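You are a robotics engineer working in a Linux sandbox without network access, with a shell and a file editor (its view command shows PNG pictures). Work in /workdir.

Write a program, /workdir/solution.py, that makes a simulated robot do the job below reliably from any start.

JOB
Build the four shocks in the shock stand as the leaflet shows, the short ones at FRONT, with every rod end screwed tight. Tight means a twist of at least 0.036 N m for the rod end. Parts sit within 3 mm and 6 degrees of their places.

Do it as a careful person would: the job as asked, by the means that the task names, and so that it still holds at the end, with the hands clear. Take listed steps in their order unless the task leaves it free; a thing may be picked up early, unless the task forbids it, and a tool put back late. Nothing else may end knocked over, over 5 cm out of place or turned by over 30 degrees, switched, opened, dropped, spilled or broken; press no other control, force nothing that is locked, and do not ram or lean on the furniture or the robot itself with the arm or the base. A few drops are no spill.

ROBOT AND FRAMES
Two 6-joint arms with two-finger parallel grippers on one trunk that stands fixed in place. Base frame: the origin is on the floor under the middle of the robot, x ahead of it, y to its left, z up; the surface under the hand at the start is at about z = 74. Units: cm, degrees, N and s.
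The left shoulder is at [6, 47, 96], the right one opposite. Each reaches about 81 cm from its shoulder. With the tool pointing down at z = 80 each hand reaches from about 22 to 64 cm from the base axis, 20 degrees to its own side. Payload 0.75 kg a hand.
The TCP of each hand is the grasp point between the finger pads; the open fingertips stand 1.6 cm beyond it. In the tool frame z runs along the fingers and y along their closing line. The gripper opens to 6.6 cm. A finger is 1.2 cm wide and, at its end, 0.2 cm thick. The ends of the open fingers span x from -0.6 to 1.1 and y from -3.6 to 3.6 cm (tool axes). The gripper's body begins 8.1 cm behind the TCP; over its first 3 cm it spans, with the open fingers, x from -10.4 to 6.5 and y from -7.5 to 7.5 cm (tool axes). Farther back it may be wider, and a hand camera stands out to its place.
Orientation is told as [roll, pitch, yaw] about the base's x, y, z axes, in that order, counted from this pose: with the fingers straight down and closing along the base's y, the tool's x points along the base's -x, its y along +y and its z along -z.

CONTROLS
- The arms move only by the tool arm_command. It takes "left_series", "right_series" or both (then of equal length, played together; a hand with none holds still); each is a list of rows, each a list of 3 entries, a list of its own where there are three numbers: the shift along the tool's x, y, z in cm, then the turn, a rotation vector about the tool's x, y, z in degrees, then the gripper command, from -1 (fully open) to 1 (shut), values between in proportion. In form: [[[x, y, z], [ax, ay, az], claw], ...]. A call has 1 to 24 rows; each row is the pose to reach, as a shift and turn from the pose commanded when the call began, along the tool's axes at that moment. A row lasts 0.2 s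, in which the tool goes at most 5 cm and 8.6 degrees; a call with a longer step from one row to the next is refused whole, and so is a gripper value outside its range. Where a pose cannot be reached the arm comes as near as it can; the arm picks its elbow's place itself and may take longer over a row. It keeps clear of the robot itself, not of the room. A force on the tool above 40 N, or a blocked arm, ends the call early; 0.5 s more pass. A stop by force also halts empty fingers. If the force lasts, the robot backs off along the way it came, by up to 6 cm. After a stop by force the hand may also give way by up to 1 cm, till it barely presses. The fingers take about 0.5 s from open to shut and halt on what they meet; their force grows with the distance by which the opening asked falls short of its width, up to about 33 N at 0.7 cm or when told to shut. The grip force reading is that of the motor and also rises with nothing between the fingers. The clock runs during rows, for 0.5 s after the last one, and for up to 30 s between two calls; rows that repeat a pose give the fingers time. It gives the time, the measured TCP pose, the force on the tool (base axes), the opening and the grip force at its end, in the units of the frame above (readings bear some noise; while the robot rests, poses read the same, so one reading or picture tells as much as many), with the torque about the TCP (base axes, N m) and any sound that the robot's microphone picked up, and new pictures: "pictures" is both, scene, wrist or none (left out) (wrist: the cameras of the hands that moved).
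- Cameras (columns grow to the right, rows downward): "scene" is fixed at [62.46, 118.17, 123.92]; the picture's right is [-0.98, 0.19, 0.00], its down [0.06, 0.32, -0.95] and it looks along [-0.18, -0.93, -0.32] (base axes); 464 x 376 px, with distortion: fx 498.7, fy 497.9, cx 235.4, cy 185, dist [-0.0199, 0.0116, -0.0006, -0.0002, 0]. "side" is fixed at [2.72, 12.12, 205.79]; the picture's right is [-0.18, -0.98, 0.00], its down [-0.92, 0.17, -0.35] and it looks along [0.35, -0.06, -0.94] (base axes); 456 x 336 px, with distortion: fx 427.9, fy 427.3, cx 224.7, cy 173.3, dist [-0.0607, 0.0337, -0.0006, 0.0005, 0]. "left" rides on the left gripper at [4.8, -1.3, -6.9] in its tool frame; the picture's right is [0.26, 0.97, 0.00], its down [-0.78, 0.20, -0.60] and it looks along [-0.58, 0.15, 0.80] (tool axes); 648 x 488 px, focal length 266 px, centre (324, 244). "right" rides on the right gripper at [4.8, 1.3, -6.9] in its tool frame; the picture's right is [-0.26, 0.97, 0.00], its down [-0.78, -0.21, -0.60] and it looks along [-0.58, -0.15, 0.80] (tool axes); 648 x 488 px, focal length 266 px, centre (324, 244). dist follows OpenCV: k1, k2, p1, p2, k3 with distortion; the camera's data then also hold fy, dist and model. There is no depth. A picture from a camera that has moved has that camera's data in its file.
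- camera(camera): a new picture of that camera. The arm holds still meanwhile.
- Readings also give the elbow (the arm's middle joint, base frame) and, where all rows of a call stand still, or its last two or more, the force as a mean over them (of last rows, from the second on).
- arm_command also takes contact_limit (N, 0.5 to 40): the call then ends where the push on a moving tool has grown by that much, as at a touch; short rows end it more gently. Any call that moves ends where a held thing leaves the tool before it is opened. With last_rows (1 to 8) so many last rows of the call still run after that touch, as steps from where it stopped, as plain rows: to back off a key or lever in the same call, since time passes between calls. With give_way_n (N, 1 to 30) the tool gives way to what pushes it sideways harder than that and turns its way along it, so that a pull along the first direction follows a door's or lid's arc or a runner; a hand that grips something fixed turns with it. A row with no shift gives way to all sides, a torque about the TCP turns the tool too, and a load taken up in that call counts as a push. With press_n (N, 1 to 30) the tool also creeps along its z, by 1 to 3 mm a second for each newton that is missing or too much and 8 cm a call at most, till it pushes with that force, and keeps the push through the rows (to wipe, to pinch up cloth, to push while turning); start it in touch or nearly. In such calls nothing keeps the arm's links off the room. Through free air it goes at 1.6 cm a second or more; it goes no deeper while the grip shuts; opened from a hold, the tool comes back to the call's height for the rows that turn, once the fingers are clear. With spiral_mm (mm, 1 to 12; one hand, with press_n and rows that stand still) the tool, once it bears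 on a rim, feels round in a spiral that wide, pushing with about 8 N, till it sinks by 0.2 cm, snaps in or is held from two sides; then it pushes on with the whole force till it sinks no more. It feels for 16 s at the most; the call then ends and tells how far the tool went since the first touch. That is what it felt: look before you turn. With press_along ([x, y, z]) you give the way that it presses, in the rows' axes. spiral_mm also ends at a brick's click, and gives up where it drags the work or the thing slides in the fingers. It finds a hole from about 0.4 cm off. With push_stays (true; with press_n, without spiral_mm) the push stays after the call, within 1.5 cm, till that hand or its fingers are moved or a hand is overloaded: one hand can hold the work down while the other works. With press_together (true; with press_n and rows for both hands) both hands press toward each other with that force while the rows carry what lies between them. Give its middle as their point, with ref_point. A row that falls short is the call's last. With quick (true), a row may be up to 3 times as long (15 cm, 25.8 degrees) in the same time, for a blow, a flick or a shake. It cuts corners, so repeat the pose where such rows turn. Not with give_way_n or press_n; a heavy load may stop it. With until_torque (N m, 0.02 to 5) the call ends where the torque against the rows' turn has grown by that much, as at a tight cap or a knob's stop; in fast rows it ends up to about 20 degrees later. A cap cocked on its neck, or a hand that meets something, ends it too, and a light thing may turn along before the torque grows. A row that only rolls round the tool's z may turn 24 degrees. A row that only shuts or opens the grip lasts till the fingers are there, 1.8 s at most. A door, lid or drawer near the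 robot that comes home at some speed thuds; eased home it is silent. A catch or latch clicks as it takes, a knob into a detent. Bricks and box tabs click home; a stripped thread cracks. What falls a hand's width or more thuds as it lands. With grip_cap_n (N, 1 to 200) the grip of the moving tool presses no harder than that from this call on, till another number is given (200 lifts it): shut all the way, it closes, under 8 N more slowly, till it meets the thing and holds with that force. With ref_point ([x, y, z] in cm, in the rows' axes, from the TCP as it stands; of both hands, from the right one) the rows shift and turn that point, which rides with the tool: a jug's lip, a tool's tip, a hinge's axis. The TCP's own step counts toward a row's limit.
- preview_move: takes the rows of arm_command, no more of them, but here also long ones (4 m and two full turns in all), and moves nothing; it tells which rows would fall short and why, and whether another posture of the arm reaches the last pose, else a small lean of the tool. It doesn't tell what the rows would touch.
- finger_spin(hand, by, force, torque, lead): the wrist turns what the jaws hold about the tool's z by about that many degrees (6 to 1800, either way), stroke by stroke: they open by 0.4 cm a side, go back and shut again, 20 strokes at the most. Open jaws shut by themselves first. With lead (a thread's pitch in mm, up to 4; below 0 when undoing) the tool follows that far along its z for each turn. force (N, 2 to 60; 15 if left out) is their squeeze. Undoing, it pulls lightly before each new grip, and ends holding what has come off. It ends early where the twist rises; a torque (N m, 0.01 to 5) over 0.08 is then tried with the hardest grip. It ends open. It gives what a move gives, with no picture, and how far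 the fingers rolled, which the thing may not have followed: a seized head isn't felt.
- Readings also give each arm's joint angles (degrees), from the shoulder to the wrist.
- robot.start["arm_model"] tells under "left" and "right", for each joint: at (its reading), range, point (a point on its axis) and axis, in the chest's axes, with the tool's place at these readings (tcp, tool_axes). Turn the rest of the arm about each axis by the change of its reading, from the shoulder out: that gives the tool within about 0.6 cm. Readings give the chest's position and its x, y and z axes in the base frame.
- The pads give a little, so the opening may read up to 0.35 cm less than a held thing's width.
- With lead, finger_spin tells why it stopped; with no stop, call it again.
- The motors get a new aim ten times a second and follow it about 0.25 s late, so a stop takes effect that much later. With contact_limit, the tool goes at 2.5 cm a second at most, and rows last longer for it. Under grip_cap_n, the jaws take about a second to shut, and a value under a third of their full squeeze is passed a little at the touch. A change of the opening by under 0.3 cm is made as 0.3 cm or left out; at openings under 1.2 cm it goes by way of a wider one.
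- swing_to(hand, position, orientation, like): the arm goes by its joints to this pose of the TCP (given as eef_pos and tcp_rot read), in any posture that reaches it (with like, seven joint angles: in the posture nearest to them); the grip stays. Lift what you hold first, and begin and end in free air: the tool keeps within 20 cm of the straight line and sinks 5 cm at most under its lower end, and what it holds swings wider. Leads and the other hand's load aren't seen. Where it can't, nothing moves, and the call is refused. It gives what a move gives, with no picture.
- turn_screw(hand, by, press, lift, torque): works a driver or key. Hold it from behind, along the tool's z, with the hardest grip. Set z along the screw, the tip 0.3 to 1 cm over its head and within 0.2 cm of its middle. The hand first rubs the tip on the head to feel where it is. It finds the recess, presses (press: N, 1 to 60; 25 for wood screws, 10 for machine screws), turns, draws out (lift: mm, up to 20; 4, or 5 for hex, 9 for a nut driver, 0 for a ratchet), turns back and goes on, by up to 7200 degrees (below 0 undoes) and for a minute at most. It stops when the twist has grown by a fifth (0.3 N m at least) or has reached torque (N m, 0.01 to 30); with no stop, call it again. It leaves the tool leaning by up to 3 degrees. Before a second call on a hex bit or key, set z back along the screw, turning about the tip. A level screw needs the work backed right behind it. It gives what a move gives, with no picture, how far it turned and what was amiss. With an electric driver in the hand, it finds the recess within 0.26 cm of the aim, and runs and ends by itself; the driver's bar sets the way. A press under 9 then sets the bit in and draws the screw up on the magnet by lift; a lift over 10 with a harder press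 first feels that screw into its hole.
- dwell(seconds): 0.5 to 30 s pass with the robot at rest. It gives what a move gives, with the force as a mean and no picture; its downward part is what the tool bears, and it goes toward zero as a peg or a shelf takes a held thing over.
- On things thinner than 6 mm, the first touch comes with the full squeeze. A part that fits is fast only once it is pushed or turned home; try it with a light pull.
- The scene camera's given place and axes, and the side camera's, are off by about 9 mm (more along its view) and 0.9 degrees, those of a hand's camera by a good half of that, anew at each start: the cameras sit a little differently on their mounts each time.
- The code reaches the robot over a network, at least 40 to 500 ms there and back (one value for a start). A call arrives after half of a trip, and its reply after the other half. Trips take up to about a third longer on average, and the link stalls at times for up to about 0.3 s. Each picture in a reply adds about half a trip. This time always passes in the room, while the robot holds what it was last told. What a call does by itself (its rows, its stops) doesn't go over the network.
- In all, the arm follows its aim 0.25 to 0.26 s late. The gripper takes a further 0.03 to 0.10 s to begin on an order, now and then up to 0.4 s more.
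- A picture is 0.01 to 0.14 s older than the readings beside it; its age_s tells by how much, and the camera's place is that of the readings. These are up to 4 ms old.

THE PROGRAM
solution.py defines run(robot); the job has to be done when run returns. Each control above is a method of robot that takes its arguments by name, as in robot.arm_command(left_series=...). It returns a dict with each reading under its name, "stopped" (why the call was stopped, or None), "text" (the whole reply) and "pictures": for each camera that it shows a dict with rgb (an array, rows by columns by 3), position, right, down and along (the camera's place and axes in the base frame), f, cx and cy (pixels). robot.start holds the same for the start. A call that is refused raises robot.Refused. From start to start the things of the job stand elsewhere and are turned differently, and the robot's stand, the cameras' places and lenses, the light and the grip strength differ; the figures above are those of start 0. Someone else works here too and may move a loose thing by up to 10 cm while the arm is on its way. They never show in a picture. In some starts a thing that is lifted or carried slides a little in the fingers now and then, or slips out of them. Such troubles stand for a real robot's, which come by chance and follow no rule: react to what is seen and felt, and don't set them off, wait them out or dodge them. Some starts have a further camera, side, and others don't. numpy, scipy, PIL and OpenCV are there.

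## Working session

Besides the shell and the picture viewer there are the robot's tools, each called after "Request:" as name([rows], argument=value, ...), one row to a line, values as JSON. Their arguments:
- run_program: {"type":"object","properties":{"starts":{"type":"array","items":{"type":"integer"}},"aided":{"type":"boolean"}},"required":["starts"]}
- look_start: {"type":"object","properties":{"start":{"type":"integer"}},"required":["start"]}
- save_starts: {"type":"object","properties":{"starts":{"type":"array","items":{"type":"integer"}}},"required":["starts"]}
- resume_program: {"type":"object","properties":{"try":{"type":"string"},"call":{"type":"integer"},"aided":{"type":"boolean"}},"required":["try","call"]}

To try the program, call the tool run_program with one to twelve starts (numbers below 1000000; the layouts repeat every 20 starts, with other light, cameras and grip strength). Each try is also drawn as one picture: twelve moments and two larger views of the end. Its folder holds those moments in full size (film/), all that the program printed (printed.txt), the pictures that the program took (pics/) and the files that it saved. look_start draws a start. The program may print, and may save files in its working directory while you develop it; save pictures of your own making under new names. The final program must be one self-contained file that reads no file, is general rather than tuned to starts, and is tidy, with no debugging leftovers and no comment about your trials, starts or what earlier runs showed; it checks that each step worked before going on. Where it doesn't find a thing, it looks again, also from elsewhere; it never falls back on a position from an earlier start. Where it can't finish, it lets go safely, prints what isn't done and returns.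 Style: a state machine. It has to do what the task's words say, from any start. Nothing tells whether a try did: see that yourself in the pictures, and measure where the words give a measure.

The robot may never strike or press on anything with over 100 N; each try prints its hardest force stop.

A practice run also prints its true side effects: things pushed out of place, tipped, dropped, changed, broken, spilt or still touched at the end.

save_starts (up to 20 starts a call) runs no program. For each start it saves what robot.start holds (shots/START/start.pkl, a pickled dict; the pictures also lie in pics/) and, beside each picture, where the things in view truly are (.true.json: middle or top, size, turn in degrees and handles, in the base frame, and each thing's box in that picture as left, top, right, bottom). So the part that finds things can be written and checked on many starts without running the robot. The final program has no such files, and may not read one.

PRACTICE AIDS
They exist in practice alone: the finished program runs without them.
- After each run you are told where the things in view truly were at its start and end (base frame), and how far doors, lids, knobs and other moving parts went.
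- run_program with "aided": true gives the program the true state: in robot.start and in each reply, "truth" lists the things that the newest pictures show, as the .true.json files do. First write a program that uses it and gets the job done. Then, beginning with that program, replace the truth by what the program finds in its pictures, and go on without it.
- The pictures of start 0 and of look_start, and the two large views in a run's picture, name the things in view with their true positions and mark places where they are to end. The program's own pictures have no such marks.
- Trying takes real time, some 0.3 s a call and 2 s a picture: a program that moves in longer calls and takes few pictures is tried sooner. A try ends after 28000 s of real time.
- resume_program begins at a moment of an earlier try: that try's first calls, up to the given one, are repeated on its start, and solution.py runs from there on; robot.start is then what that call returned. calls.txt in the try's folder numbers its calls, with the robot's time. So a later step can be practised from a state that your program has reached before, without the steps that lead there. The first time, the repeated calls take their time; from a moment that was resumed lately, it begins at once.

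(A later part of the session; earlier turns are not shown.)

```bash
cd /workdir && cat src/70_job.py
```

```text
# ---------------------------------------------------------------------------------------------------------------------
# The job
# ---------------------------------------------------------------------------------------------------------------------

# Where to look for the stand, in the base frame, with y toward the hand's own side.
STAND_SEARCH = [(45, 10), (45, -10), (45, 30), (32, 10), (58, 15)]
# Looks over the bench: x, y toward the hand's own side, lean, heading off the arm's plane, roll.
SURVEY = [(-2, 0, 10, 0, 0), (-10, 6, 0, 0, 50), (2, 2, 35, -25, 0), (-12, 8, 15, 0, -60), (-2, 8, 30, 30, 20),
          (-12, 20, 10, 0, 110), (-16, 24, 0, 0, 0), (-12, 36, 5, 0, 40), (2, 24, 10, 0, 0), (6, 34, 15, 0, -30)]
SEARCH_GRID = [(x, y) for x in (-24, -8, 8) for y in (-46, -28, -9, 9, 28, 46)]
# Offsets in x, y and yaw for one try after another at getting a part in.
SEEK = [(0, 0, 0), (0, 0, 0), (0.08, 0, 8), (-0.08, 0, -8), (0, 0.08, -14), (0, -0.08, 14), (0.1, 0.08, -4),
        (-0.1, -0.08, 4), (-0.1, 0.08, 20), (0.1, -0.08, -20)]
SEAT_TORQUE = 0.12
MOST_TURNS = 9
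MOST_SETBACKS = 40


class Job:
    """The state machine: each state is a method that returns the next state, or None at the end."""

    def __init__(self, robot):
        self.robot = robot
        self.hands = [Hand(robot, "left"), Hand(robot, "right")]
        self.world, self.steps = World(), leaflet_steps()
        self.filled, self.tight = {}, set()
        self.route = self.yaw = self.level = self.missed_at = None
        self.outlooks, self.searches, self.tries, self.setbacks = [], 0, 0, 0

    def run(self, state):
        while state:
            try:
                state = self.finish() if self.setbacks > MOST_SETBACKS else state()
            except (Trouble, self.robot.Refused) as trouble:
                self.setback(trouble)
                state = self.recover

    def setback(self, reason):
        print("Setback:", reason)
        self.setbacks += 1

    # Moving and looking

    def planner(self):
        return Planner(self.world, self.hands)

    def other(self, hand):
        return self.hands[hand is self.hands[0]]

    def travel(self, hand, goal, *later):
        """Take a hand to a pose. The other hand is parked if it is in the way there or at the later poses."""
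        other, planner = self.other(hand), self.planner()
        hand.regain_aim()
        crowded = min(planner.room(hand, pose, FULL_OPENING, other.solids(), 50.0, True) for pose in (goal, *later)) < 2.5
        path = None if crowded and not other.load else planner.path(hand, goal, other.solids())
        if path is None and not other.parked and not other.load:
            self.park(other)
            path = planner.path(hand, goal, other.solids())
        if path is None:
            raise Trouble("the %s hand has no free way" % hand.side)
        hand.follow_joints(path)

    def park(self, hand):
        if not hand.parked:
            hand.regain_aim()
            path = self.planner().path(hand, hand.calibration.tool(PARKED), self.other(hand).solids())
            if path is None:
                raise Trouble("the %s hand has no free way back" % hand.side)
            hand.follow_joints(path)
            hand.parked = True

    def look(self, hand):
        other = self.other(hand)
        picture = self.robot.camera(camera=hand.side)["pictures"][hand.side]
        view = View(hand, picture, other.gripper.solids(round(other.opening, 1)).placed(other.pose()))
        view.locate(sum((h.load.kind.solids.placed(h.pose() @ h.held) for h in self.hands if h.load), self.world.parts()))
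        return view

    @staticmethod
    def outlook(hand, x, y, lean, heading=0.0, roll=0.0, distance=30.0, lowest=95.0):
        """A high pose from which a hand sees a place, leaning as little more than asked as reach allows; or None."""
        target = np.array([x, y, 76.0])
        for more in range(0, 50, 4):
            R = tool_axes(hand.azimuth(target) + heading, lean + more) @ rot_z(roll)
            short = lowest - hand.looking(target, R, distance).p[2]
            pose = hand.looking(target, R, distance + 1.3 * max(short, 0.0))
            if hand.slack(pose) > 0:
                return pose
        return None

    # States

    def find_stand(self):
        """Fix the bench frame; until then the hands only move high above the table."""
        self.world.loose = [Part(LONG_DAMPER, Pose(hole, np.eye(3))) for hole in RACK_HOLES]
        for hand, side in zip(self.hands[::-1], (-1, 1)):
            other = self.other(hand)
            other.regain_aim()
            other.follow_joints(other.joint_path(other.q, PARKED))
            other.parked = True
            for target in [None] + STAND_SEARCH:
                pose = target and self.outlook(hand, target[0], side * target[1], 15, 20 * side, distance=36, lowest=99)
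                if pose:
                    hand.regain_aim()
                    hand.follow_joints(hand.joint_path(hand.q, hand.joints(pose)))
                if self._makes_out_stand(hand):
                    other.calibration.guess_bench(*hand.calibration.stand())
                    return self.survey
        self.setback("the shock stand was not found")
        return None

    def _makes_out_stand(self, hand):
        picture = self.robot.camera(camera=hand.side)["pictures"][hand.side]
        rough = View(hand, picture).rough_stand()
        for flip in (0, 180) if rough else ():
            hand.calibration.guess_bench(rough[0], rough[1] + flip)
            if View(hand, picture).locate(self.world.parts()):
                return True
        hand.calibration.guess_bench(np.zeros(2), 0.0)
        return False

    def survey(self):
        """Each hand looks over its half of the bench, which also calibrates its arm."""
        views = []
        for hand in sorted(self.hands, key=lambda hand: hand.parked):
            self.park(self.other(hand))
            side = np.sign(hand.calibration.shoulder()[1])
            for x, y, lean, heading, roll in SURVEY:
                pose = self.outlook(hand, x, side * y, lean, side * heading, side * roll)
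                if pose:
                    self.travel(hand, pose)
                    views.append(self.look(hand))
        self.world.take_in_survey([view for view in views if view.located])
        return self.choose

    def choose(self):
        """The next part of the leaflet's first unfinished step."""
        if any(seat in self.filled and seat not in self.tight for seat in self.steps[-1]):
            return self.tighten
        for step in self.steps:
            seats = [seat for seat in step if seat not in self.filled]
            if seats:
                self.route, self.tries = self.planner().next_route(seats), 0
                return self.approach if self.route else self.search
        return self.finish

    def search(self):
        """Take another look, first where a part went missing, then all over the table."""
        if not self.outlooks:
            self.searches += 1
            if self.searches > 3:
                return self.finish
            near = [] if self.missed_at is None else [tuple(self.missed_at[:2])] * 2
            grid = sorted(SEARCH_GRID, key=lambda xy: norm(np.subtract(xy, near[0] if near else 0)))
            self.outlooks = [(xy, 70 * ((self.searches + k) % 3 - 1)) for k, xy in enumerate(near + grid)]
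        xy, roll = self.outlooks.pop(0)
        hand = min(self.hands, key=lambda hand: norm(hand.calibration.shoulder()[:2] - xy))
        pose = self.outlook(hand, *xy, 5, roll=roll, distance=25, lowest=92) or self.outlook(hand, *xy, 5)
        if pose:
            hand.want_opening(FULL_OPENING)
            self.travel(hand, pose)
            self.world.take_in(self.look(hand))
        return self.choose

    def approach(self):
        """Hover by the part and see exactly where it is now."""
        route = self.route
        hand, part, planned = route.hand, route.part, route.pose
        hand.want_opening(route.opening)
        self.travel(hand, backed_off(planned), planned)
        view = self.look(hand)
        self.world.take_in(view)
        if part not in self.world.loose or not self.world.examine(part, view):
            self.setback("a %s is not where it was" % part.kind.name)
            part.failures += 1
            self.missed_at = part.middle()
            return self.choose
        _, route.pose, route.opening = self.planner().pick(hand, part, route.grip, heading_of(planned))
        if route.pose is None:
            self.setback("a %s cannot be taken as planned" % part.kind.name)
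            return self.choose
        change = route.pose.minus(planned)
        if norm(change[:3]) < 2.5 and norm(change[3:]) < 25:
            return self.pick
        self.setbacks += 0.2
        return self.approach

    def pick(self):
        route = self.route
        hand, part = route.hand, route.part
        point, above = route.grip.tool.into(UP * route.grip.tip), route.pose.shifted(0.9 * UP)
        hand.want_opening(route.opening)
        hand.follow(hand.pose().line_to(route.pose.shifted(3.2 * UP), 1.5) + route.pose.shifted(3.2 * UP).line_to(above, 0.8))
        hand.settle(above, point, sideways=0.1, upright=0.3, tries=3)
        hand.settle(route.pose, point, sideways=0.15, upright=0.1, tries=3)
        hand.set_opening(0.0)
        held = hand.pose().inverse() @ part.pose
        held.p[1] -= held.out_of(UP * route.grip.tip)[1]
        if not self._grips(hand):
            self.setback("the fingers missed a %s" % part.kind.name)
            part.failures += 1
            self._let_go(hand, route.opening, 4.0)
            return self.choose
        self.world.loose.remove(part)
        hand.load, hand.held = part, held
        self.outlooks, self.searches = [], 0
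        hand.straight(hand.pose().shifted(3.0 * UP), 0.8)
        return self.carry

    def _grips(self, hand):
        width = self.route.grip.width
        return 0.7 * width - 0.15 < hand.opening < width + 0.3

    def _let_go(self, hand, opening, rise):
        hand.load = None
        hand.set_opening(opening)
        hand.straight(self.planner().raised(hand, hand.pose(), hand.pose().p[2] + rise), 1.0)

    def carry(self):
        """Bring the part over its seat, and see with both cameras how it sits in the fingers."""
        route = self.route
        hand, seat, observer = route.hand, route.seat, self.other(route.hand)
        for look in range(4):
            planner, there = self.planner(), look + self.tries > 0
            choices = [seat.yaws] if seat.yaws and there else [[self.yaw], None] if there else [None]
            plans = [planner.place(hand, hand.load, hand.held, route.grip.width, seat, yaws) for yaws in choices]
            if plans[-1][0] >= NO_WAY:
                return self.put_aside
            _, self.yaw, self.level = next(plan for plan in plans if plan[0] < NO_WAY)
            hover, low = (seat.at(z, self.yaw) @ hand.held.inverse() for z in (seat.clear, self.level))
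            change = hover.minus(hand.pose())
            if look and norm(change[:3]) < 1.2 and norm(change[3:]) < 7:
                break
            if there and norm(change[3:]) < 60:
                hand.straight(hover, 1.0)
            else:
                self.travel(hand, hover, low)
            views, path = [self.look(hand)], planner.watch(observer, hand, low)
            if path:
                observer.want_opening(FULL_OPENING)
                observer.regain_aim()
                observer.follow_joints(path)
            if path is not None:
                views.append(self.look(observer))
            if not (self._grips(hand) and self._measure_load(hand, views)):
                return self.lose
        return self.insert

    def _measure_load(self, hand, views):
        tool, cover = hand.pose(), self.world.cover()
        part = Part(hand.load.kind, tool @ hand.held, IN_HAND)
        part.fit(views, cover, heading_of(tool))
        if part.kind in DAMPERS and len(views) > 1:
            spins = np.arange(0, 180, 3)
            part.pose = Pose(part.pose.p, part.pose.R @ rot_z(bearing(part.pose.R.T @ tool.R[:, 1]) - 90))
            self.route.misfits = self.route.misfits * 0.7 + eye_misfits(part, views[1], spins)
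            part.pose = Pose(part.pose.p, part.pose.R @ rot_z(spins[self.route.misfits.argmin()]))
        hand.held = tool.inverse() @ part.pose
        return part.borne_out(views, cover) > 0.3

    def insert(self):
        """Lower the part in short pushes for as long as the readings show it going in."""
        hand, seat = self.route.hand, self.route.seat
        dx, dy, spin = SEEK[self.tries]
        tool, foot = hand.held.inverse(), hand.held.p

        def at(z):
            return seat.at(z, self.yaw + spin * bool(seat.yaws)).shifted([dx, dy, 0]) @ tool

        def height():
            return hand.pose().out_of(foot)[2]

        above = at(seat.entry + 0.45)
        if norm(above.minus(hand.pose()) * [1, 1, 1, 0.3, 0.3, 0.3]) > 1.3:
            hand.straight(above, 0.8)
        hand.settle(above, foot, sideways=seat.play, upright=0.25)
        z = seat.entry
        while z > self.level + 0.2:
            hand.creep(at(max(z - 1.3, self.level - seat.push)), foot, rows=4)
            if height() > max(z - 0.25, self.level + 0.2):
                break
            z = height()
        else:
            return self.release
        self.tries += 1
        hand.straight(at(seat.clear), 0.8)
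        if self.tries < len(SEEK):
            return self.carry
        self.setback("a %s will not go in" % seat.kind.name)
        return self.put_aside

    def release(self):
        hand, seat = self.route.hand, self.route.seat
        tip = hand.pose().out_of(PAD)[:, 2].min()
        self._let_go(hand, self.route.grip.width + 1.0, max(2.5, seat.clear - tip))
        return self.check

    def check(self):
        """See whether the part sits where it should."""
        seat, part = self.route.seat, self.route.part
        views, cover = [self.look(hand) for hand in self.hands if not hand.parked], self.world.cover()
        trials = [Part(seat.kind, seat.at(z, self.yaw), ON_SEAT) for z in np.arange(seat.seated, seat.entry + 0.3, 0.5)]
        for trial in trials:
            trial.fit(views, cover)
            trial.support = trial.borne_out(views, cover) - 0.01 * (trial.pose.p[2] - seat.seated)
        best = max(trials, key=lambda trial: trial.support)
        self.best = best
        if best.support < 0.3:
            self.setback("a %s did not stay in its place" % seat.kind.name)
            self.missed_at = best.middle()
        elif seat.name is None:
            part.pose, part.spread, part.support = best.pose, IN_HOLE if seat.kind in DAMPERS else RESTING, 2.0
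            part.failures += 0.3
            self.world.loose.append(part)
        else:
            part.pose = seat.at(seat.seated, self.yaw)
            self.world.mounted.append(part)
            self.filled[seat] = part
        return self.choose

    def put_aside(self):
        """Stand the part somewhere free, to be taken again with another grip."""
        route, planner = self.route, self.planner()
        hand = route.hand
        route.part.failures += 1
        rests = [rest for rest in planner.rests(hand.load) if norm(rest.xy - route.seat.xy) > 0.1]
        for rest in sorted(rests, key=lambda rest: norm(rest.xy - hand.pose().p[:2])):
            if planner.place(hand, hand.load, hand.held, route.grip.width, rest)[1] is not None:
                route.seat, self.tries = rest, 0
                return self.carry
        raise Trouble("there is no place to put a %s down" % hand.load.kind.name)

    def lose(self):
        hand = self.route.hand
        self.setback("a %s slipped from the fingers" % hand.load.kind.name)
        self.missed_at = hand.pose().p
        hand.load = None
        hand.set_opening(FULL_OPENING / 2)
        return self.choose

    def tighten(self):
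        """Screw a rod end down in strokes about its axis, until it has twice stopped the hand."""
        seat = next(seat for seat in self.steps[-1] if seat in self.filled and seat not in self.tight)
        part = self.filled[seat]
        plan = self.planner().strokes(part, seat)
        if plan is None:
            raise Trouble("no hand can turn " + seat.name)
        hand, grip, first, last = plan
        point, turned, stops = grip.tool.into(UP * grip.tip), 0.0, 0

        def at(heading, dz=0.0):
            return seat.at(max(seat.seated, seat.levels[0] - turned / 360 * 0.07) + dz, heading) @ grip.tool

        def swing(start, end, dz=0.0, **options):
            headings = np.linspace(start, end, int(abs(end - start) / 7.6) + 2)[1:]
            return hand.follow([at(heading, dz) for heading in headings], **options)

        heading = first - (first - bearing(part.pose.R[:, 0])) % 60
        hand.want_opening(SWING_OPENING)
        self.travel(hand, at(heading, 3.5), at(first), at((first + last) / 2), at(last))
        hand.straight(at(heading), 0.8)
        while stops < 2 and turned < 360 * MOST_TURNS:
            if heading - last < 15:
                hand.want_opening(SWING_OPENING)
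                swing(heading, heading + first - last)
                heading += first - last
            if hand.claw < 1:
                hand.settle(at(heading), point, sideways=0.15, upright=0.2, tries=2)
                hand.want_opening(0.0)
            stopped = swing(heading, last, -0.3, until_torque=SEAT_TORQUE)
            advance = wrap(heading - heading_of(hand.pose()) - 150) + 150
            heading, turned = heading - advance, turned + advance
            stops = (stops + 1 if advance < 25 else 1) if stopped else 0
        part.pose = seat.at(seat.seated, heading)
        self.turned = turned
        self._let_go(hand, SWING_OPENING + 0.6, 3.5)
        if stops < 2:
            raise Trouble(seat.name + " does not get tight")
        self.tight.add(seat)
        return self.choose

    def recover(self):
        """After a stop or a refusal, go on with what a hand still holds, or else lift the hands clear."""
        for hand in self.hands:
            if hand.load:
                self.tries = 0
                return self.carry if self._grips(hand) else self.lose
        for hand in self.hands:
            if not hand.parked and hand.pose().p[2] < 92:
                self._let_go(hand, min(hand.opening + 1.0, FULL_OPENING), 4.0)
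        return self.choose if self.world.views else self.survey

    def finish(self):
        for hand in self.hands:
            try:
                self.park(hand)
            except (Trouble, self.robot.Refused) as trouble:
                print("The %s hand stays where it is: %s" % (hand.side, trouble))
        undone = [seat.name + " is not in place" for step in self.steps for seat in step if seat not in self.filled]
        undone += [seat.name + " is not tight" for seat in self.steps[-1] if seat in self.filled and seat not in self.tight]
        print("Not done: " + "; ".join(undone) if undone else "All four shocks are built and their rod ends are tight.")


def run(robot):
    job = Job(robot)
    job.run(job.find_stand)
```

```bash
cd /workdir && cat src/10_core.py
```

```text
from copy import copy
from functools import cached_property, lru_cache
from itertools import product

import cv2
import numpy as np
from scipy.optimize import linear_sum_assignment
from scipy.spatial import ConvexHull

cv2.setNumThreads(1)

# Lengths are in cm and angles in degrees. The bench frame has its origin under the middle of the row of sockets,
# y along the row toward FRONT, x away from the lettering, and z as in the base frame.
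UP = np.array([0.0, 0.0, 1.0])
TABLE_Z = 74.0
BOARD = np.array([[-16.0, -32.0, TABLE_Z], [9.96, 32.0, 74.9]])
PLATE = np.array([[-4.16, -10.29, 74.9], [2.9, 10.29, 75.95]])
BLOCK = np.array([[-2.0, -9.61, 75.95], [2.01, 9.61, 77.32]])
RACK = np.array([[4.7, 10.55, 74.9], [8.3, 30.95, 76.55]])
RACK_HOLES = [np.array([6.5, 12.5 + 5.5 * k, 75.25]) for k in range(4)]
WALL_Y = -56.0
SOCKET_Y = (7.2, 2.4, -2.4, -7.2)
RING_IN, RING_OUT, RING_Z = 1.225, 1.665, 78.04


class Trouble(Exception):
    """A step did not come off; the state machine decides how to go on."""


# ---------------------------------------------------------------------------------------------------------------------
# Geometry
# ---------------------------------------------------------------------------------------------------------------------

def norm(v, **kw):
    return np.linalg.norm(v, **kw)


def unit(v):
    return np.asarray(v, float) / max(norm(v), 1e-12)


def wrap(angle, period=360.0):
    return (angle + period / 2) % period - period / 2


def bearing(v):
    return np.degrees(np.arctan2(v[1], v[0]))


def between(a, b):
    return np.degrees(np.arccos(np.clip(unit(a) @ unit(b), -1, 1)))


def turn(v):
    """Rotation matrix of a rotation vector."""
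    return cv2.Rodrigues(np.radians(np.asarray(v, float)))[0]


def turn_of(R):
    """Rotation vector of a rotation matrix."""
    v = np.array([R[2, 1] - R[1, 2], R[0, 2] - R[2, 0], R[1, 0] - R[0, 1]]) / 2
    s, c = norm(v), (np.trace(R) - 1) / 2
    if c < -0.99:
        return np.degrees(cv2.Rodrigues(R)[0].ravel())
    return np.degrees(v * (np.arctan2(s, c) / s if s > 1e-9 else 1.0))


def turn_onto(a, b):
    """The least rotation that takes direction a to direction b."""
    axis = np.cross(a, b)
    return turn(unit(axis if norm(axis) > 1e-9 else across(a)[0]) * between(a, b))


def across(axis):
    """Two unit vectors square to the axis and to each other."""
    u = unit(np.cross(axis, UP if abs(axis[2]) < 0.9 else [0.0, 1.0, 0.0]))
    return u, np.cross(axis, u)


def rot_y(angle):
    c, s = np.cos(np.radians(angle)), np.sin(np.radians(angle))
    return np.array([[c, 0, s], [0, 1, 0], [-s, 0, c]])


def rot_z(angle):
    c, s = np.cos(np.radians(angle)), np.sin(np.radians(angle))
    return np.array([[c, -s, 0], [s, c, 0], [0, 0, 1]])


def squared_up(M):
    u, _, v = np.linalg.svd(M)
    return u @ v


def tool_axes(heading, lean):
    """Fingers down with a level closing line. The camera looks toward the heading; the fingers lean that way."""
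    return rot_z(heading) @ rot_y(180.0 - lean)


class Pose:
    """A rigid frame: origin p and axes R (as columns)."""

    def __init__(self, p, R):
        self.p, self.R = np.array(p, float), R

    def __matmul__(self, other):
        return Pose(self.p + self.R @ other.p, self.R @ other.R)

    def inverse(self):
        return Pose(-self.R.T @ self.p, self.R.T)

    def out_of(self, points):
        return self.p + np.asarray(points) @ self.R.T

    def into(self, points):
        return (np.asarray(points) - self.p) @ self.R

    def shifted(self, shift):
        return Pose(self.p + shift, self.R)

    def nudged(self, d):
        return Pose(self.p + d[:3], turn(d[3:]) @ self.R)

    def minus(self, other):
        return np.r_[self.p - other.p, turn_of(self.R @ other.R.T)]

    def turned_about(self, point, R):
        return Pose(point + R @ (self.p - point), R @ self.R)

    def line_to(self, goal, step, turn_step=6.0):
        d = goal.minus(self)
        n = int(max(1, np.ceil(norm(d[:3]) / step), np.ceil(norm(d[3:]) / turn_step)))
        return [self.nudged(d * k / n) for k in range(1, n + 1)]


def box(low, high):
    return np.array([[x, y, z] for x in (low[0], high[0]) for y in (low[1], high[1]) for z in (low[2], high[2])], float)


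def lathe(profile, sides=24):
    """Points on the circles of a body of revolution about z, given as (z, radius) pairs."""
    t = np.arange(sides) * 2 * np.pi / sides
    return np.vstack([np.c_[r * np.cos(t), r * np.sin(t), np.full(sides, z)] for z, r in profile])


def prism(low, high, radius):
    return lathe([(low, radius * 1.05), (high, radius * 1.05)], 8)


def along_lines(corners, step):
    """Points along a chain of corners."""
    return np.vstack([np.linspace(a, b, int(norm(b - a) / step) + 2) for a, b in zip(corners, corners[1:])])


class Solids:
    """Convex bodies, each with its corners and its faces (outward normal, offset)."""

    FACES = 10

    def __init__(self, corners=(), faces=None):
        self.corners = list(corners)
        if faces is None:
            faces = [np.resize(np.unique(ConvexHull(c).equations.round(5), axis=0), (self.FACES, 4)) for c in corners]
        self.faces = np.reshape(faces, (-1, self.FACES, 4))

    def __add__(self, other):
        return Solids(self.corners + other.corners, np.vstack([self.faces, other.faces]))

    def placed(self, pose):
        normals = self.faces[..., :3] @ pose.R.T
        offsets = self.faces[..., 3:] - normals @ pose.p[:, None]
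        return Solids([pose.out_of(c) for c in self.corners], np.concatenate([normals, offsets], 2))

    @cached_property
    def points(self):
        """The corners, and some points inside."""
        return np.vstack([np.vstack([c, (c[::2] + c.mean(0)) / 2, c.mean(0)]) for c in self.corners])

    def _heights(self, points):
        faces = self.faces.transpose(1, 0, 2).astype(np.float32)
        return faces[..., :3] @ np.asarray(points, np.float32).T + faces[..., 3:]

    def gap(self, points):
        """A lower bound of the distance to the nearest of the points; negative if one lies inside."""
        return float(self._heights(points).max(0).min(initial=50.0))

    def hide(self, points, eye, grow):
        """For each body, which of the points it hides from the eye."""
        a, b = self._heights(points) - grow, self._heights(eye[None]) - grow
        t = a / np.where(a == b, 1e-9, a - b)
        enter, leave = np.where(a > 0, np.where(b > 0, 2, t), 0).max(0), np.where(b > 0, t, 1).min(0)
        return enter < leave


def ground_at(point):
    """Height of the level surface under a point."""
    for low, high in (BLOCK, PLATE, RACK, BOARD):
        if (low[:2] < point[:2]).all() and (point[:2] < high[:2]).all():
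            return high[2]
    return TABLE_Z


STAND = Solids([box(*PLATE), box(*BLOCK), box(*RACK)]
               + [prism(BLOCK[1, 2], RING_Z, RING_OUT) + [0, y, 0] for y in SOCKET_Y])


# ---------------------------------------------------------------------------------------------------------------------
# Arm kinematics and their calibration
# ---------------------------------------------------------------------------------------------------------------------

JOINTS = [0, 1, 3, 4, 5, 6]
TOOL_DOWN = np.diag([-1.0, 1.0, -1.0])


def read_pose(reading, side):
    roll, pitch, yaw = reading[side + "_tcp_rot"]
    return Pose(reading[side + "_eef_pos"], rot_z(yaw) @ rot_y(pitch) @ turn([roll, 0, 0]) @ TOOL_DOWN)


def given_camera(picture):
    return Pose(picture["position"], squared_up(np.array([picture[k] for k in ("right", "down", "along")]).T))


class Linkage:
    """The arm as its motors read it: waist, shoulder, elbow and a spherical wrist."""

    def __init__(self, model, chest):
        points, at = np.array(model["point"]), model["at"]
        self.sign = np.sign(model["axis"][0][2])
        self.shoulder = points[1] + np.round(chest, 1)
        upper = points[3] - points[1]
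        self.upper, self.fore = norm(upper), norm(points[5] - points[3])
        self.tool = norm(model["tcp"] - points[5])
        self.crank = np.degrees(np.arctan2(upper @ rot_z(self.sign * at[0])[:, 0], upper[2])) - at[1]
        self.limits = np.array(model["range"])[JOINTS]

    def elbow(self, q):
        return self.shoulder + rot_z(self.sign * q[0]) @ rot_y(q[1] + self.crank)[:, 2] * self.upper

    def forward(self, q):
        fore = rot_z(self.sign * q[0]) @ rot_y(q[1] + q[2])
        R = fore @ rot_z(self.sign * q[3]) @ rot_y(q[4]) @ rot_z(self.sign * q[5])
        return Pose(self.elbow(q) + fore[:, 2] * self.fore + R[:, 2] * self.tool, R)

    def inverse(self, pose):
        """Joint angles with the elbow up, or None where the wrist is out of reach."""
        w = pose.p - pose.R[:, 2] * self.tool - self.shoulder
        c = (w @ w - self.upper ** 2 - self.fore ** 2) / (2 * self.upper * self.fore)
        if abs(c) >= 1:
            return None
        bend = np.arccos(c)
        rise = np.arctan2(np.hypot(w[0], w[1]), w[2]) - np.arctan2(self.fore * np.sin(bend), self.upper + self.fore * c)
        waist, shoulder, elbow = bearing(w), np.degrees(rise) - self.crank, np.degrees(bend) + self.crank
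        W = (rot_z(waist) @ rot_y(shoulder + elbow)).T @ pose.R
        return np.array([self.sign * waist, shoulder, elbow, self.sign * bearing(W[:2, 2]),
                         np.degrees(np.arccos(np.clip(W[2, 2], -1, 1))), self.sign * bearing([-W[2, 0], W[2, 1]])])

    def refined(self, q, pose, weight):
        """Joint angles that agree best with a coarse reading q and a reading of the tool's pose."""
        here = self.forward(q)
        J = np.array([self.forward(q + d).minus(here) for d in np.eye(6) * 0.01]).T / 0.01 * weight[:, None]
        return q + np.linalg.solve(J.T @ J + np.eye(6), J.T @ (pose.minus(here) * weight))


class Calibration:
    """Where the tool and its camera truly are in the bench frame for given motor angles, learned from pictures.

    The unknowns: the camera's seat (6), joint offsets (6), the shoulder's place and turn (6) and sag of two joints."""

    SPREAD = np.r_[0.6, 0.4, 0.8, [0.5] * 3, 1.5, 1.0, 1.0, 3.0, 2.5, 3.0, 2.0, 2.0, 0.6, 0.5, 0.5, 3.0, 0.4, 0.4]
    SCATTER = np.diag([0.02] * 3 + [0.04] * 3) ** 2

    def __init__(self, linkage, mount):
        self.linkage, self.mount = linkage, mount
        self.guess_bench(np.zeros(2), 0.0)

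    def guess_bench(self, middle, yaw):
        """Start afresh from a rough idea of where the stand is in the base frame."""
        shoulder = self.linkage.shoulder
        self.prior = np.zeros(20)
        self.prior[12:15] = rot_z(-yaw) @ (shoulder - np.r_[middle, 0.0]) - shoulder
        self.prior[17] = -yaw
        self.x, self.cov = self.prior.copy(), np.diag(self.SPREAD ** 2)
        self.fixes = []

    def _offsets(self, q, x):
        upper, fore = np.sin(np.radians([q[1] + self.linkage.crank, q[1] + q[2]]))
        return x[6:12] + np.array([0, x[18] * (upper + 0.6 * fore - 1.2), x[19] * (fore - 0.9), 0, 0, 0])

    def _base(self, x):
        R, shoulder = rot_z(x[17]) @ turn([x[15], x[16], 0]), self.linkage.shoulder
        return Pose(shoulder + x[12:15] - R @ shoulder, R)

    def stand(self):
        """The stand's middle and yaw in the base frame."""
        bench = self._base(self.x).inverse()
        return bench.p[:2], bearing(bench.R[:, 0])

    def shoulder(self):
        return self.linkage.shoulder + self.x[12:15]

    def elbow(self, q):
        return self._base(self.x).out_of(self.linkage.elbow(q))

    def tool(self, q, x=None):
        x = self.x if x is None else x
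        return self._base(x) @ self.linkage.forward(q + self._offsets(q, x))

    def lens(self, x=None):
        """The camera in the tool's frame."""
        x = self.x if x is None else x
        return self.mount.nudged(x[:6])

    def camera(self, q, x=None):
        return self.tool(q, x) @ self.lens(x)

    def joints(self, pose):
        q = self.linkage.inverse(self._base(self.x).inverse() @ pose)
        return None if q is None else q - self._offsets(q - self.x[6:12], self.x)

    def _slopes(self, q):
        here = self.camera(q)
        return np.array([self.camera(q, self.x + d).minus(here) for d in np.eye(20) * 0.01]).T / 0.01

    def camera_doubt(self, q):
        J = self._slopes(q)
        return J @ self.cov @ J.T + self.SCATTER

    def learn(self, q, camera, information):
        """Take in one camera pose measured against the bench."""
        H = information
        self.fixes.append([q, camera, H - H @ np.linalg.solve(H + np.linalg.inv(self.SCATTER), H), self._slopes(q)])
        del self.fixes[20:-40]
        for _ in range(3):
            self._solve(relinearise=len(self.fixes) < 12)

    def _solve(self, relinearise):
        H = np.diag(self.SPREAD ** -2.0)
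        g = H @ (self.x - self.prior)
        for fix in self.fixes:
            if relinearise:
                fix[3] = self._slopes(fix[0])
            q, camera, W, J = fix
            r = self.camera(q).minus(camera)
            weight = 1 / (1 + r @ W @ r / 20) if len(self.fixes) > 5 and fix is not self.fixes[-1] else 1.0
            H += weight * J.T @ W @ J
            g += weight * J.T @ W @ r
        self.cov = np.linalg.inv(H)
        self.x = self.x - self.cov @ g
```

```bash
cd /workdir && cat src/20_hand.py src/30_view.py
```

```text
# ---------------------------------------------------------------------------------------------------------------------
# Moving a hand
# ---------------------------------------------------------------------------------------------------------------------

FULL_OPENING = 6.6
# A finger's cross sections in the tool's frame: z, from x, to x, thickness outward from the pad.
FINGER = [(1.55, -0.3, 0.9, 0.2), (-4.0, -2.1, 2.7, 2.4), (-5.0, -2.1, 3.5, 2.9), (-8.0, -2.1, 2.7, 2.9)]
PAD = along_lines(np.array([[FINGER[k][side], 0, FINGER[k][0]] for k, side in ((1, 1), (0, 1), (0, 2), (1, 2))]), 0.03)
# The finger rail, the body, the camera's bracket and housing, and the wrist.
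GRIPPER = [box((-1.7, -7.5, -10.5), (2.7, 7.5, -7.7)), box((-3.9, -2.6, -17.0), (2.7, 2.6, -8.1)),
           box((-10.6, -2.3, -14.0), (-3.9, 2.3, -8.5)), box((-4.0, -4.0, -26.0), (4.0, 4.0, -17.0))]
PARKED = np.array([0.0, -5.0, 100.0, 0.0, 85.0, 0.0])
# Sag and friction of the joints: a constant, and a share for each cm that the hand sinks as the joint turns a degree.
HAND_WEIGHT_AT = np.array([-1.0, 0.0, -10.0])
SAG = np.array([[0, -0.21, 0.19, 0, 0, 0], [0, 1.58, 0.61, 4.5, 2.07, 0]])
DRAG = np.array([[0.26, -0.07, 0.38, 0.14, 0.14, 0.32], [0, 0.92, 0, 0, 0, 0]])


class Gripper:
    """The room that a gripper takes up, in the tool's frame."""

    def __init__(self, lens):
        self.body = Solids(GRIPPER + [box([2.7, lens[1] - 1.2, -10.0], [6.75, lens[1] + 1.4, -6.9])])
        sections = [np.array([[a, 0, z], [b, 0, z], [b, w, z], [a, w, z]]) for z, a, b, w in FINGER]
        edges = np.vstack([along_lines(np.array(sections)[:, k], 0.7) for k in range(4)])
        self.sides = [(way, Solids([np.vstack(sections[:2]) * [1, way, 1], np.vstack(sections[1:]) * [1, way, 1]]),
                       edges * [1, way, 1]) for way in (-1, 1)]

    def fingers(self, opening):
        return sum((solids.placed(Pose([0, way * opening / 2, 0], np.eye(3))) for way, solids, _ in self.sides), Solids())

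    @lru_cache(64)
    def solids(self, opening):
        return self.body + self.fingers(opening)

    @lru_cache(64)
    def points(self, opening):
        """Points along the edges."""
        body = [along_lines(corners[[0, 1, 3, 2, 0, 4, 5, 1, 5, 7, 3, 7, 6, 2, 6, 4]], 1.5) for corners in self.body.corners]
        fingers = [edges + [0, way * opening / 2, 0] for way, _, edges in self.sides]
        return np.unique(np.vstack(body + fingers).round(3), axis=0)


class Hand:
    """One arm, driven through joint angles so that the friction of each joint can be allowed for."""

    def __init__(self, robot, side):
        start = robot.start
        self.robot, self.side = robot, side
        self.linkage = Linkage(start["arm_model"][side], start["chest position"])
        self.take_reading(start)
        self.aim, self.aim_known = self.linkage.forward(self.q), False
        self.calibration = Calibration(self.linkage, self.aim.inverse() @ given_camera(start["pictures"][side]))
        self.gripper = Gripper(self.calibration.mount.p)
        self.claw = self.claw_sent = -1.0
        self.load = self.held = None
        self.gain = np.ones(3, np.float32)
        self.parked = False

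    def take_reading(self, reply):
        coarse = np.array(reply[self.side + "_joint angles"])[JOINTS]
        self.q = self.linkage.refined(coarse, read_pose(reply, self.side), np.array([4.0] * 3 + [1.0] * 3))
        self.opening = reply[self.side + "_opening"]
        self.reply = reply

    def pose(self):
        return self.calibration.tool(self.q)

    def solids(self):
        """The gripper and its load, in the bench frame."""
        pose = self.pose()
        solids = self.gripper.solids(round(self.opening, 1)).placed(pose)
        return solids + self.load.kind.solids.placed(pose @ self.held) if self.load else solids

    def looking(self, target, R, distance, row=115):
        """The pose with the given axes from which the camera has a target in that row, ahead of the fingers."""
        lens = self.calibration.lens()
        return Pose(target - R @ lens.out_of(unit([0.0, (row - 244) / 266, 1.0]) * distance), R)

    def azimuth(self, point):
        return bearing(point - self.calibration.shoulder())

    def slack(self, pose):
        """Degrees by which the joints stay inside their comfortable ranges at a pose; negative if they do not."""
        q = self.calibration.joints(pose)
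        if q is None:
            return -90.0
        limits = self.linkage.limits
        inside = np.minimum(q - limits[:, 0], limits[:, 1] - q) - [4, 2.5, 4, 4, 4, 4]
        return min(inside.min(), (q[2] - self.linkage.crank - 26) / 2, q[4] - 14, 110 - abs(q[3]),
                   3 * (self.calibration.elbow(q)[1] - WALL_Y - 4))

    def joints(self, pose):
        q = self.calibration.joints(pose)
        if q is None:
            raise Trouble("a pose is out of the %s arm's reach" % self.side)
        return q

    def sag_and_drag(self, q):
        """How far the arm's weight pulls each joint off its aim, and how far friction holds it back."""
        heights = np.array([self.linkage.forward(q + d).out_of(HAND_WEIGHT_AT)[2] for d in np.eye(7, 6)])
        lever = heights[6] - heights[:6]
        return SAG[0] + SAG[1] * lever, DRAG[0] + DRAG[1] * np.abs(lever)

    def send(self, rows, **options):
        """One call with rows of commanded poses. Returns why it stopped, if it did."""
        back = self.aim.inverse()
        series = [[d.p.tolist(), turn_of(d.R).tolist(), float(self.claw)] for d in (back @ row for row in rows)]
        self.take_reading(self.robot.arm_command(**{self.side + "_series": series}, **options))
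        self.aim, self.claw_sent, self.parked = rows[-1], self.claw, False
        if self.reply["stopped"]:
            self.aim, self.aim_known = self.linkage.forward(self.q), False
        return self.reply["stopped"]

    def command(self, aims, **options):
        """Work the fingers, then go through motor angles, with rows put in between where a step is too long."""
        rows, last = [self.aim] * (self.claw != self.claw_sent), self.aim
        for q in aims:
            goal = self.linkage.forward(q)
            rows += last.line_to(goal, 4.8, 8.4)
            last = goal
        for k in range(0, len(rows), 24):
            if self.send(rows[k:k + 24], **options):
                break
        return self.reply["stopped"]

    def regain_aim(self):
        """Command the present pose absolutely, where the commanded pose is in doubt. Only in free air."""
        if self.aim_known:
            return
        q = self.q - self.sag_and_drag(self.q)[0]
        pose = self.linkage.forward(q)
        R = pose.R @ TOOL_DOWN
        angles = [bearing([R[2, 2], R[2, 1]]), -np.degrees(np.arcsin(R[2, 0])), bearing(R[:2, 0])]
        try:
            reply = self.robot.swing_to(hand=self.side, position=pose.p.tolist(),
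                                        orientation=[float(a) for a in angles], like=np.insert(q, 2, 0.0).tolist())
        except self.robot.Refused:
            return
        self.take_reading(reply)
        self.aim, self.aim_known = pose, not reply["stopped"]

    def follow_joints(self, path, **options):
        """Go through motor angles, leading each joint by its sag and friction."""
        aims, last, way = [], self.q, np.zeros(6)
        for q in path:
            sag, drag = self.sag_and_drag(q)
            way = np.clip(way + (q - last) / 0.06, -1, 1)
            aims.append(q - sag + way * drag)
            last = q
        stopped = self.command(aims + [aims[-1], last - sag], **options)
        if stopped and "until_torque" not in options:
            raise Trouble("the %s arm stopped: %s" % (self.side, stopped))
        if np.abs(self.q - last).max() > 2.0:
            self.aim_known = False
        return stopped

    def follow(self, poses, **options):
        return self.follow_joints([self.joints(pose) for pose in poses], **options)

    def straight(self, goal, step=1.5, **options):
        return self.follow(self.pose().line_to(goal, step), **options)

    def joint_path(self, start, goal):
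        """Joint angles from start to goal, slow at both ends."""
        d = self.linkage.forward(goal).minus(self.linkage.forward(start))
        rows = max(np.abs((goal - start) / [4, 4, 6, 7, 7, 8]).max(), norm(d[:3]) / 4.0, norm(d[3:]) / 7.5)
        t = np.linspace(0, 1, int(np.ceil(rows * 1.2)) + 2)[1:]
        return [start + (goal - start) * (0.6 * k + 0.4 * k * k * (3 - 2 * k)) for k in t]

    def creep(self, goal, point, rows=1, **options):
        """Bring a point of the tool to where it is at the goal pose. Waist and elbow are the coarsest joints
        sideways, so they stay put where a small tilt of the tool makes up for them."""
        def at(q):
            pose = self.calibration.tool(q)
            return Pose(pose.out_of(point), pose.R)

        here, fine, weight = at(self.q), np.eye(6)[[1, 3, 4, 5]], np.array([50.0] * 3 + [1.0] * 3)
        J = np.array([at(self.q + 0.01 * d).minus(here) for d in fine]).T / 0.01
        wanted = Pose(goal.out_of(point), goal.R).minus(here)
        step = np.linalg.lstsq(J * weight[:, None], wanted * weight, rcond=None)[0]
        q = self.q + step @ fine if norm((J @ step - wanted)[3:]) < 1.5 else self.joints(goal)
        self.follow_joints(list(np.linspace(self.q, q, rows + 1)[1:]), **options)

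    def settle(self, goal, point, sideways=0.06, upright=0.15, tries=5):
        """Creep until the readings put a point of the tool where it is at the goal pose."""
        for _ in range(tries):
            here = self.pose()
            miss = goal.out_of(point) - here.out_of(point)
            if norm(miss[:2]) < sideways and abs(miss[2]) < upright and norm(goal.minus(here)[3:]) < 2.0:
                return
            self.creep(goal, point)

    def want_opening(self, opening):
        self.claw = float(np.clip(1 - 2 * opening / FULL_OPENING, -1, 1))

    def set_opening(self, opening):
        self.want_opening(opening)
        self.send([self.aim])


# ---------------------------------------------------------------------------------------------------------------------
# Pictures, and the camera's pose from the edges of the board and the stand
# ---------------------------------------------------------------------------------------------------------------------

WOOD = np.array([170.0, 144.0, 106.0], np.float32)
# Colour weights whose sum drops from the inside to the outside of an edge: board, plate, block, socket ring.
EDGE_COLOURS = np.array([[1, 0, -1], [-1, 0, 1], [-1, 1, 0], [0, 0.7, 0.5]], np.float32)
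EDGE_SCATTER = np.array([0.8, 0.8, 0.7, 1.0])
# Each body of the stand hides the edges of a lower kind than its rank.
STAND_RANK = np.array([1, 2, 4, 3, 3, 3, 3])


def bench_edges(eye, cover):
    """Points on the bench's outlines that are seen from the eye, with tangent, outward direction and kind."""
    found = []
    for kind, (ends, step) in enumerate(((BOARD, 1.0), (PLATE, 0.4), (BLOCK, 0.4))):
        for a in range(3):
            b, c = (a + 1) % 3, (a + 2) % 3
            for i, j in ((0, 0), (0, 1), (1, 0), (1, 1)):
                on_outline = ((eye[b] > ends[i, b]) == bool(i)) != ((eye[c] > ends[j, c]) == bool(j))
                striped = ends is PLATE and (a, i, j) == (1, 0, 0)
                if on_outline and not striped:
                    n = max(1, int((ends[1, a] - ends[0, a]) / step))
                    e = np.zeros((n, 10))
                    e[:, a] = ends[0, a] + (np.arange(n) + 0.5) / n * (ends[1, a] - ends[0, a])
                    e[:, [b, c, 3 + a, 6 + b, 6 + c, 9]] = ends[i, b], ends[j, c], 1, 2 * i - 1, 2 * j - 1, kind
                    found.append(e)
    out = lathe([(0.0, 1.0)])
    for y in SOCKET_Y:
        for radius, way in ((RING_IN, -1), (RING_OUT, 1)):
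            found.append(np.c_[out * radius + [0, y, RING_Z], np.cross(UP, out), out * way, np.full(len(out), 3)])
    e = np.vstack(found)
    P, kind = e[:, :3], e[:, 9].astype(int)
    seen = ~((STAND.hide(P, eye, 0.12) & (kind < STAND_RANK[:, None])).any(0) | cover.hide(P, eye, 0.2).any(0))
    return P[seen], e[seen, 3:6], e[seen, 6:9], kind[seen]


class View:
    """One picture of a hand's camera, with the camera's pose in the bench frame."""

    def __init__(self, hand, picture, other=Solids()):
        calibration = hand.calibration
        self.hand = hand
        self.rgb, self.gain = picture["rgb"], hand.gain
        self.size = np.array(self.rgb.shape[1::-1])
        self.f, self.centre = picture["f"], np.array([picture["cx"], picture["cy"]]) - 0.5
        read = given_camera(picture) @ calibration.mount.inverse()
        self.q = hand.linkage.refined(hand.q, read, np.array([50.0] * 3 + [100.0] * 3))
        self.camera = calibration.camera(self.q)
        grow = 0.1 + min(0.3, 2 * np.sqrt(calibration.cov[:3, :3].trace() / 3))
        self.fingers = self.mask_of(hand.gripper.fingers(hand.opening), grow, calibration.lens())
        self.fingers |= self.mask_of(other, 0.15)
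        self.located = False

    def project(self, points, camera=None):
        X = (camera or self.camera).into(points)
        return X[..., :2] / np.maximum(X[..., 2:], 0.3) * self.f + self.centre

    def depth(self, points):
        return self.camera.into(points)[..., 2]

    def at_height(self, pixels, z):
        d = (np.asarray(pixels, float) - self.centre) / self.f
        d = np.concatenate([d, np.ones(d.shape[:-1] + (1,))], -1) @ self.camera.R.T
        return self.camera.p + d * ((z - self.camera.p[2]) / np.minimum(d[..., 2:], -1e-3))

    def shows(self, points, camera=None):
        """Which points lie in the picture and beside the fingers."""
        pixels = self.project(points, camera)
        ok = ((pixels > 4) & (pixels < self.size - 5)).all(1) & ((camera or self.camera).into(points)[:, 2] > 2)
        cell = np.rint(pixels[ok]).astype(int)
        ok[ok] = ~self.fingers[cell[:, 1], cell[:, 0]]
        return ok

    def mask_of(self, solids, grow, camera=None):
        mask, margin = np.zeros(self.rgb.shape[:2], np.uint8), np.vstack([np.eye(3), -np.eye(3)]) * grow
        for corners in solids.corners:
            if ((camera or self.camera).into(corners)[:, 2] > 1).any():
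                pixels = self.project((corners[:, None] + margin).reshape(-1, 3), camera)
                cv2.fillConvexPoly(mask, cv2.convexHull(np.clip(pixels * 8, -1e5, 1e5).astype(np.int32)), 1, shift=3)
        return mask > 0

    def sample(self, pixels):
        grid = np.asarray(pixels, np.float32)
        return self.gain * cv2.remap(self.rgb, grid[..., 0], grid[..., 1], cv2.INTER_LINEAR,
                                     borderMode=cv2.BORDER_REPLICATE)

    def profiles(self, pixels, normals, reach, aside):
        """Colours in half-pixel steps along each normal, on parallel lines that lie aside by the given pixels."""
        line = pixels[:, None] + np.arange(-reach - 3, reach + 3.01, 0.5)[:, None] * normals[:, None]
        return np.array([self.sample(line + d * normals[:, None, ::-1] * [-1, 1]) for d in aside])

    def pull(self, points, normals, camera):
        """How far each point's image moves along its normal for a shift of the point in the bench frame."""
        X = camera.into(points)
        return np.c_[normals, -(normals * X[:, :2]).sum(1) / X[:, 2]] * self.f / X[:, 2:] @ camera.R.T

    def _match_bench(self, camera, edges, reach):
        P, along, out, kind = edges
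        uv = self.project(P, camera)
        normal = (self.project(P + 0.01 * along, camera) - uv)[:, ::-1] * [-1, 1]
        length = norm(normal, axis=1)
        normal *= (np.sign((normal * (self.project(P + 0.01 * out, camera) - uv)).sum(1)) / (length + 1e-12))[:, None]
        ok = (length > 0.015) & self.shows(P, camera) & ((kind < 3) | (reach <= 4))
        P, uv, normal, kind = P[ok], uv[ok], normal[ok], kind[ok]
        if len(P) < 12:
            return None
        profile = self.profiles(uv, normal, reach, (-1, 0, 1)).mean(0)
        level = (profile * EDGE_COLOURS[kind][:, None]).sum(2)
        offset, ok = strongest_edges(profile, (level[:, :-4] - level[:, 4:]) / 7.0, reach)
        return (P[ok], (uv + offset[:, None] * normal)[ok], normal[ok], kind[ok], len(P)) if ok.sum() >= 12 else None

    def _track(self, camera, edges, reaches, expected, stiffness):
        for reach in reaches:
            match = self._match_bench(camera, edges, reach)
            if match is None:
                return None
            P, uv, normal, kind, sought = match
            for width in reach / np.array([2.0, 3.0, 4.0, 4.0]):
                r = ((self.project(P, camera) - uv) * normal).sum(1)
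                pull = self.pull(P, normal, camera)
                J = np.c_[-pull, np.radians(np.cross(pull, P - camera.p))]
                w = 1 / (1 + (r / width) ** 2) ** 2 / np.maximum(EDGE_SCATTER[kind], width) ** 2
                H, g = (J.T * w) @ J, (J.T * w) @ r
                step = -np.linalg.solve(H + stiffness, g + stiffness @ camera.minus(expected))
                camera, g = camera.nudged(step), g + H @ step
        good = int((np.abs(r) < 0.7).sum())
        return good, good / sought, camera, H, g

    def locate(self, cover):
        """Fix the camera's pose on the bench and teach the calibration. Returns whether the bench was made out."""
        calibration, expected = self.hand.calibration, self.camera
        doubt = calibration.camera_doubt(self.q)
        blur = self.f * (np.sqrt(doubt[:3, :3].trace()) / 25 + np.radians(np.sqrt(doubt[3:, 3:].trace())))
        reaches = [r for r in (20, 12, 6) if r < 4 * blur] + [3, 2]
        starts, scale = [expected], np.array([0.04] * 3 + [0.017] * 3)
        if blur > 4:
            size, way = np.linalg.eigh(doubt * np.outer(scale, scale))
            starts += [expected.nudged(s * way[:, k] * np.sqrt(size[k]) / scale) for k in (3, 4, 5) for s in (-1.2, 1.2)]
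        edges = bench_edges(expected.p, cover)
        tracks = [self._track(start, edges, reaches, expected, np.linalg.inv(doubt)) for start in starts]
        good, share, camera, H, g = max((t for t in tracks if t), key=lambda t: t[0], default=[0] * 5)
        self.quality = good, share
        if good >= (100 if blur > 4 else 25) and share >= (0.5 if blur > 4 else 0.35):
            self.camera, self.located = camera, True
            calibration.learn(self.q, camera.nudged(-np.linalg.solve(H + np.diag([4.0] * 3 + [1.0] * 3), g)), H)
            self._balance(cover)
        return self.located

    def _balance(self, cover):
        """Scale the colours so that the board has its usual ones."""
        P = np.array([[x, y, BOARD[1, 2]] for x in np.arange(-15, 9.5) for y in np.arange(-31, 31.5)])
        P = P[self.shows(P) & ~(STAND + cover).hide(P, self.camera.p, 0.6).any(0)]
        if len(P) > 60:
            colours = self.sample(self.project(P)[None])[0] / self.gain
            level = colours.sum(1, keepdims=True) + 1
            gain = WOOD / np.median(colours / level, 0) / np.percentile(level, 60)
            self.gain = self.hand.gain = gain.astype(np.float32)

    def rough_stand(self):
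        """Middle and yaw of the teal block in this view's present frame, or None unless all of it shows."""
        r, g, b = np.moveaxis(cv2.GaussianBlur(self.rgb.astype(np.float32), (0, 0), 1.0), 2, 0)
        wood = (r > 1.2 * b) & (r > 1.05 * g) & (r < 1.5 * g) & (r > 60)
        teal = cv2.morphologyEx(((g > 1.45 * r + 4) & (b > 1.3 * r)).astype(np.uint8), cv2.MORPH_CLOSE, np.ones((3, 3)))
        count, labels, stats, _ = cv2.connectedComponentsWithStats(teal)
        for k in 1 + np.argsort(-stats[1:count, cv2.CC_STAT_AREA])[:6]:
            blob = (labels == k).astype(np.uint8)
            around = cv2.dilate(blob, np.ones((41, 41))) > blob
            pixels = np.argwhere(blob)[:, ::-1]
            if len(pixels) < 300 or wood[around].mean() < 0.25:
                continue
            middle, sides, angle = cv2.minAreaRect(self.at_height(pixels, BLOCK[1, 2])[:, :2].astype(np.float32))
            if 16.5 < max(sides) < 24 and 3 < min(sides) < 7.5:
                return np.array(middle), wrap(angle + (90 if sides[0] > sides[1] else 0), 180)
        return None


def strongest_edges(profile, strength, reach):
    """In each colour profile, the offset of the strongest edge near its middle, and whether there is one.

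    The strength is that of the change over two pixels; 1 is the least that counts."""
    s, n = np.arange(-reach - 2, reach + 2.01, 0.5), np.arange(len(profile))
    best = np.where(np.abs(s) <= reach, strength * (1 - 0.5 * (s / (reach + 1)) ** 2), -1e9).argmax(1)
    near = profile[n[:, None], best[:, None] + np.arange(-2, 7)]
    jump = near[:, :1] - near[:, -1:]
    share = ((near - near[:, -1:]) * jump).sum(2) / ((jump ** 2).sum(2) + 1e-6)
    offset = s[best] - 1.75 + 0.5 * share[:, 1:-1].sum(1)
    return offset, (strength[n, best] > 1) & (np.abs(s[best]) < reach) & (np.abs(offset - s[best]) < 1)
```

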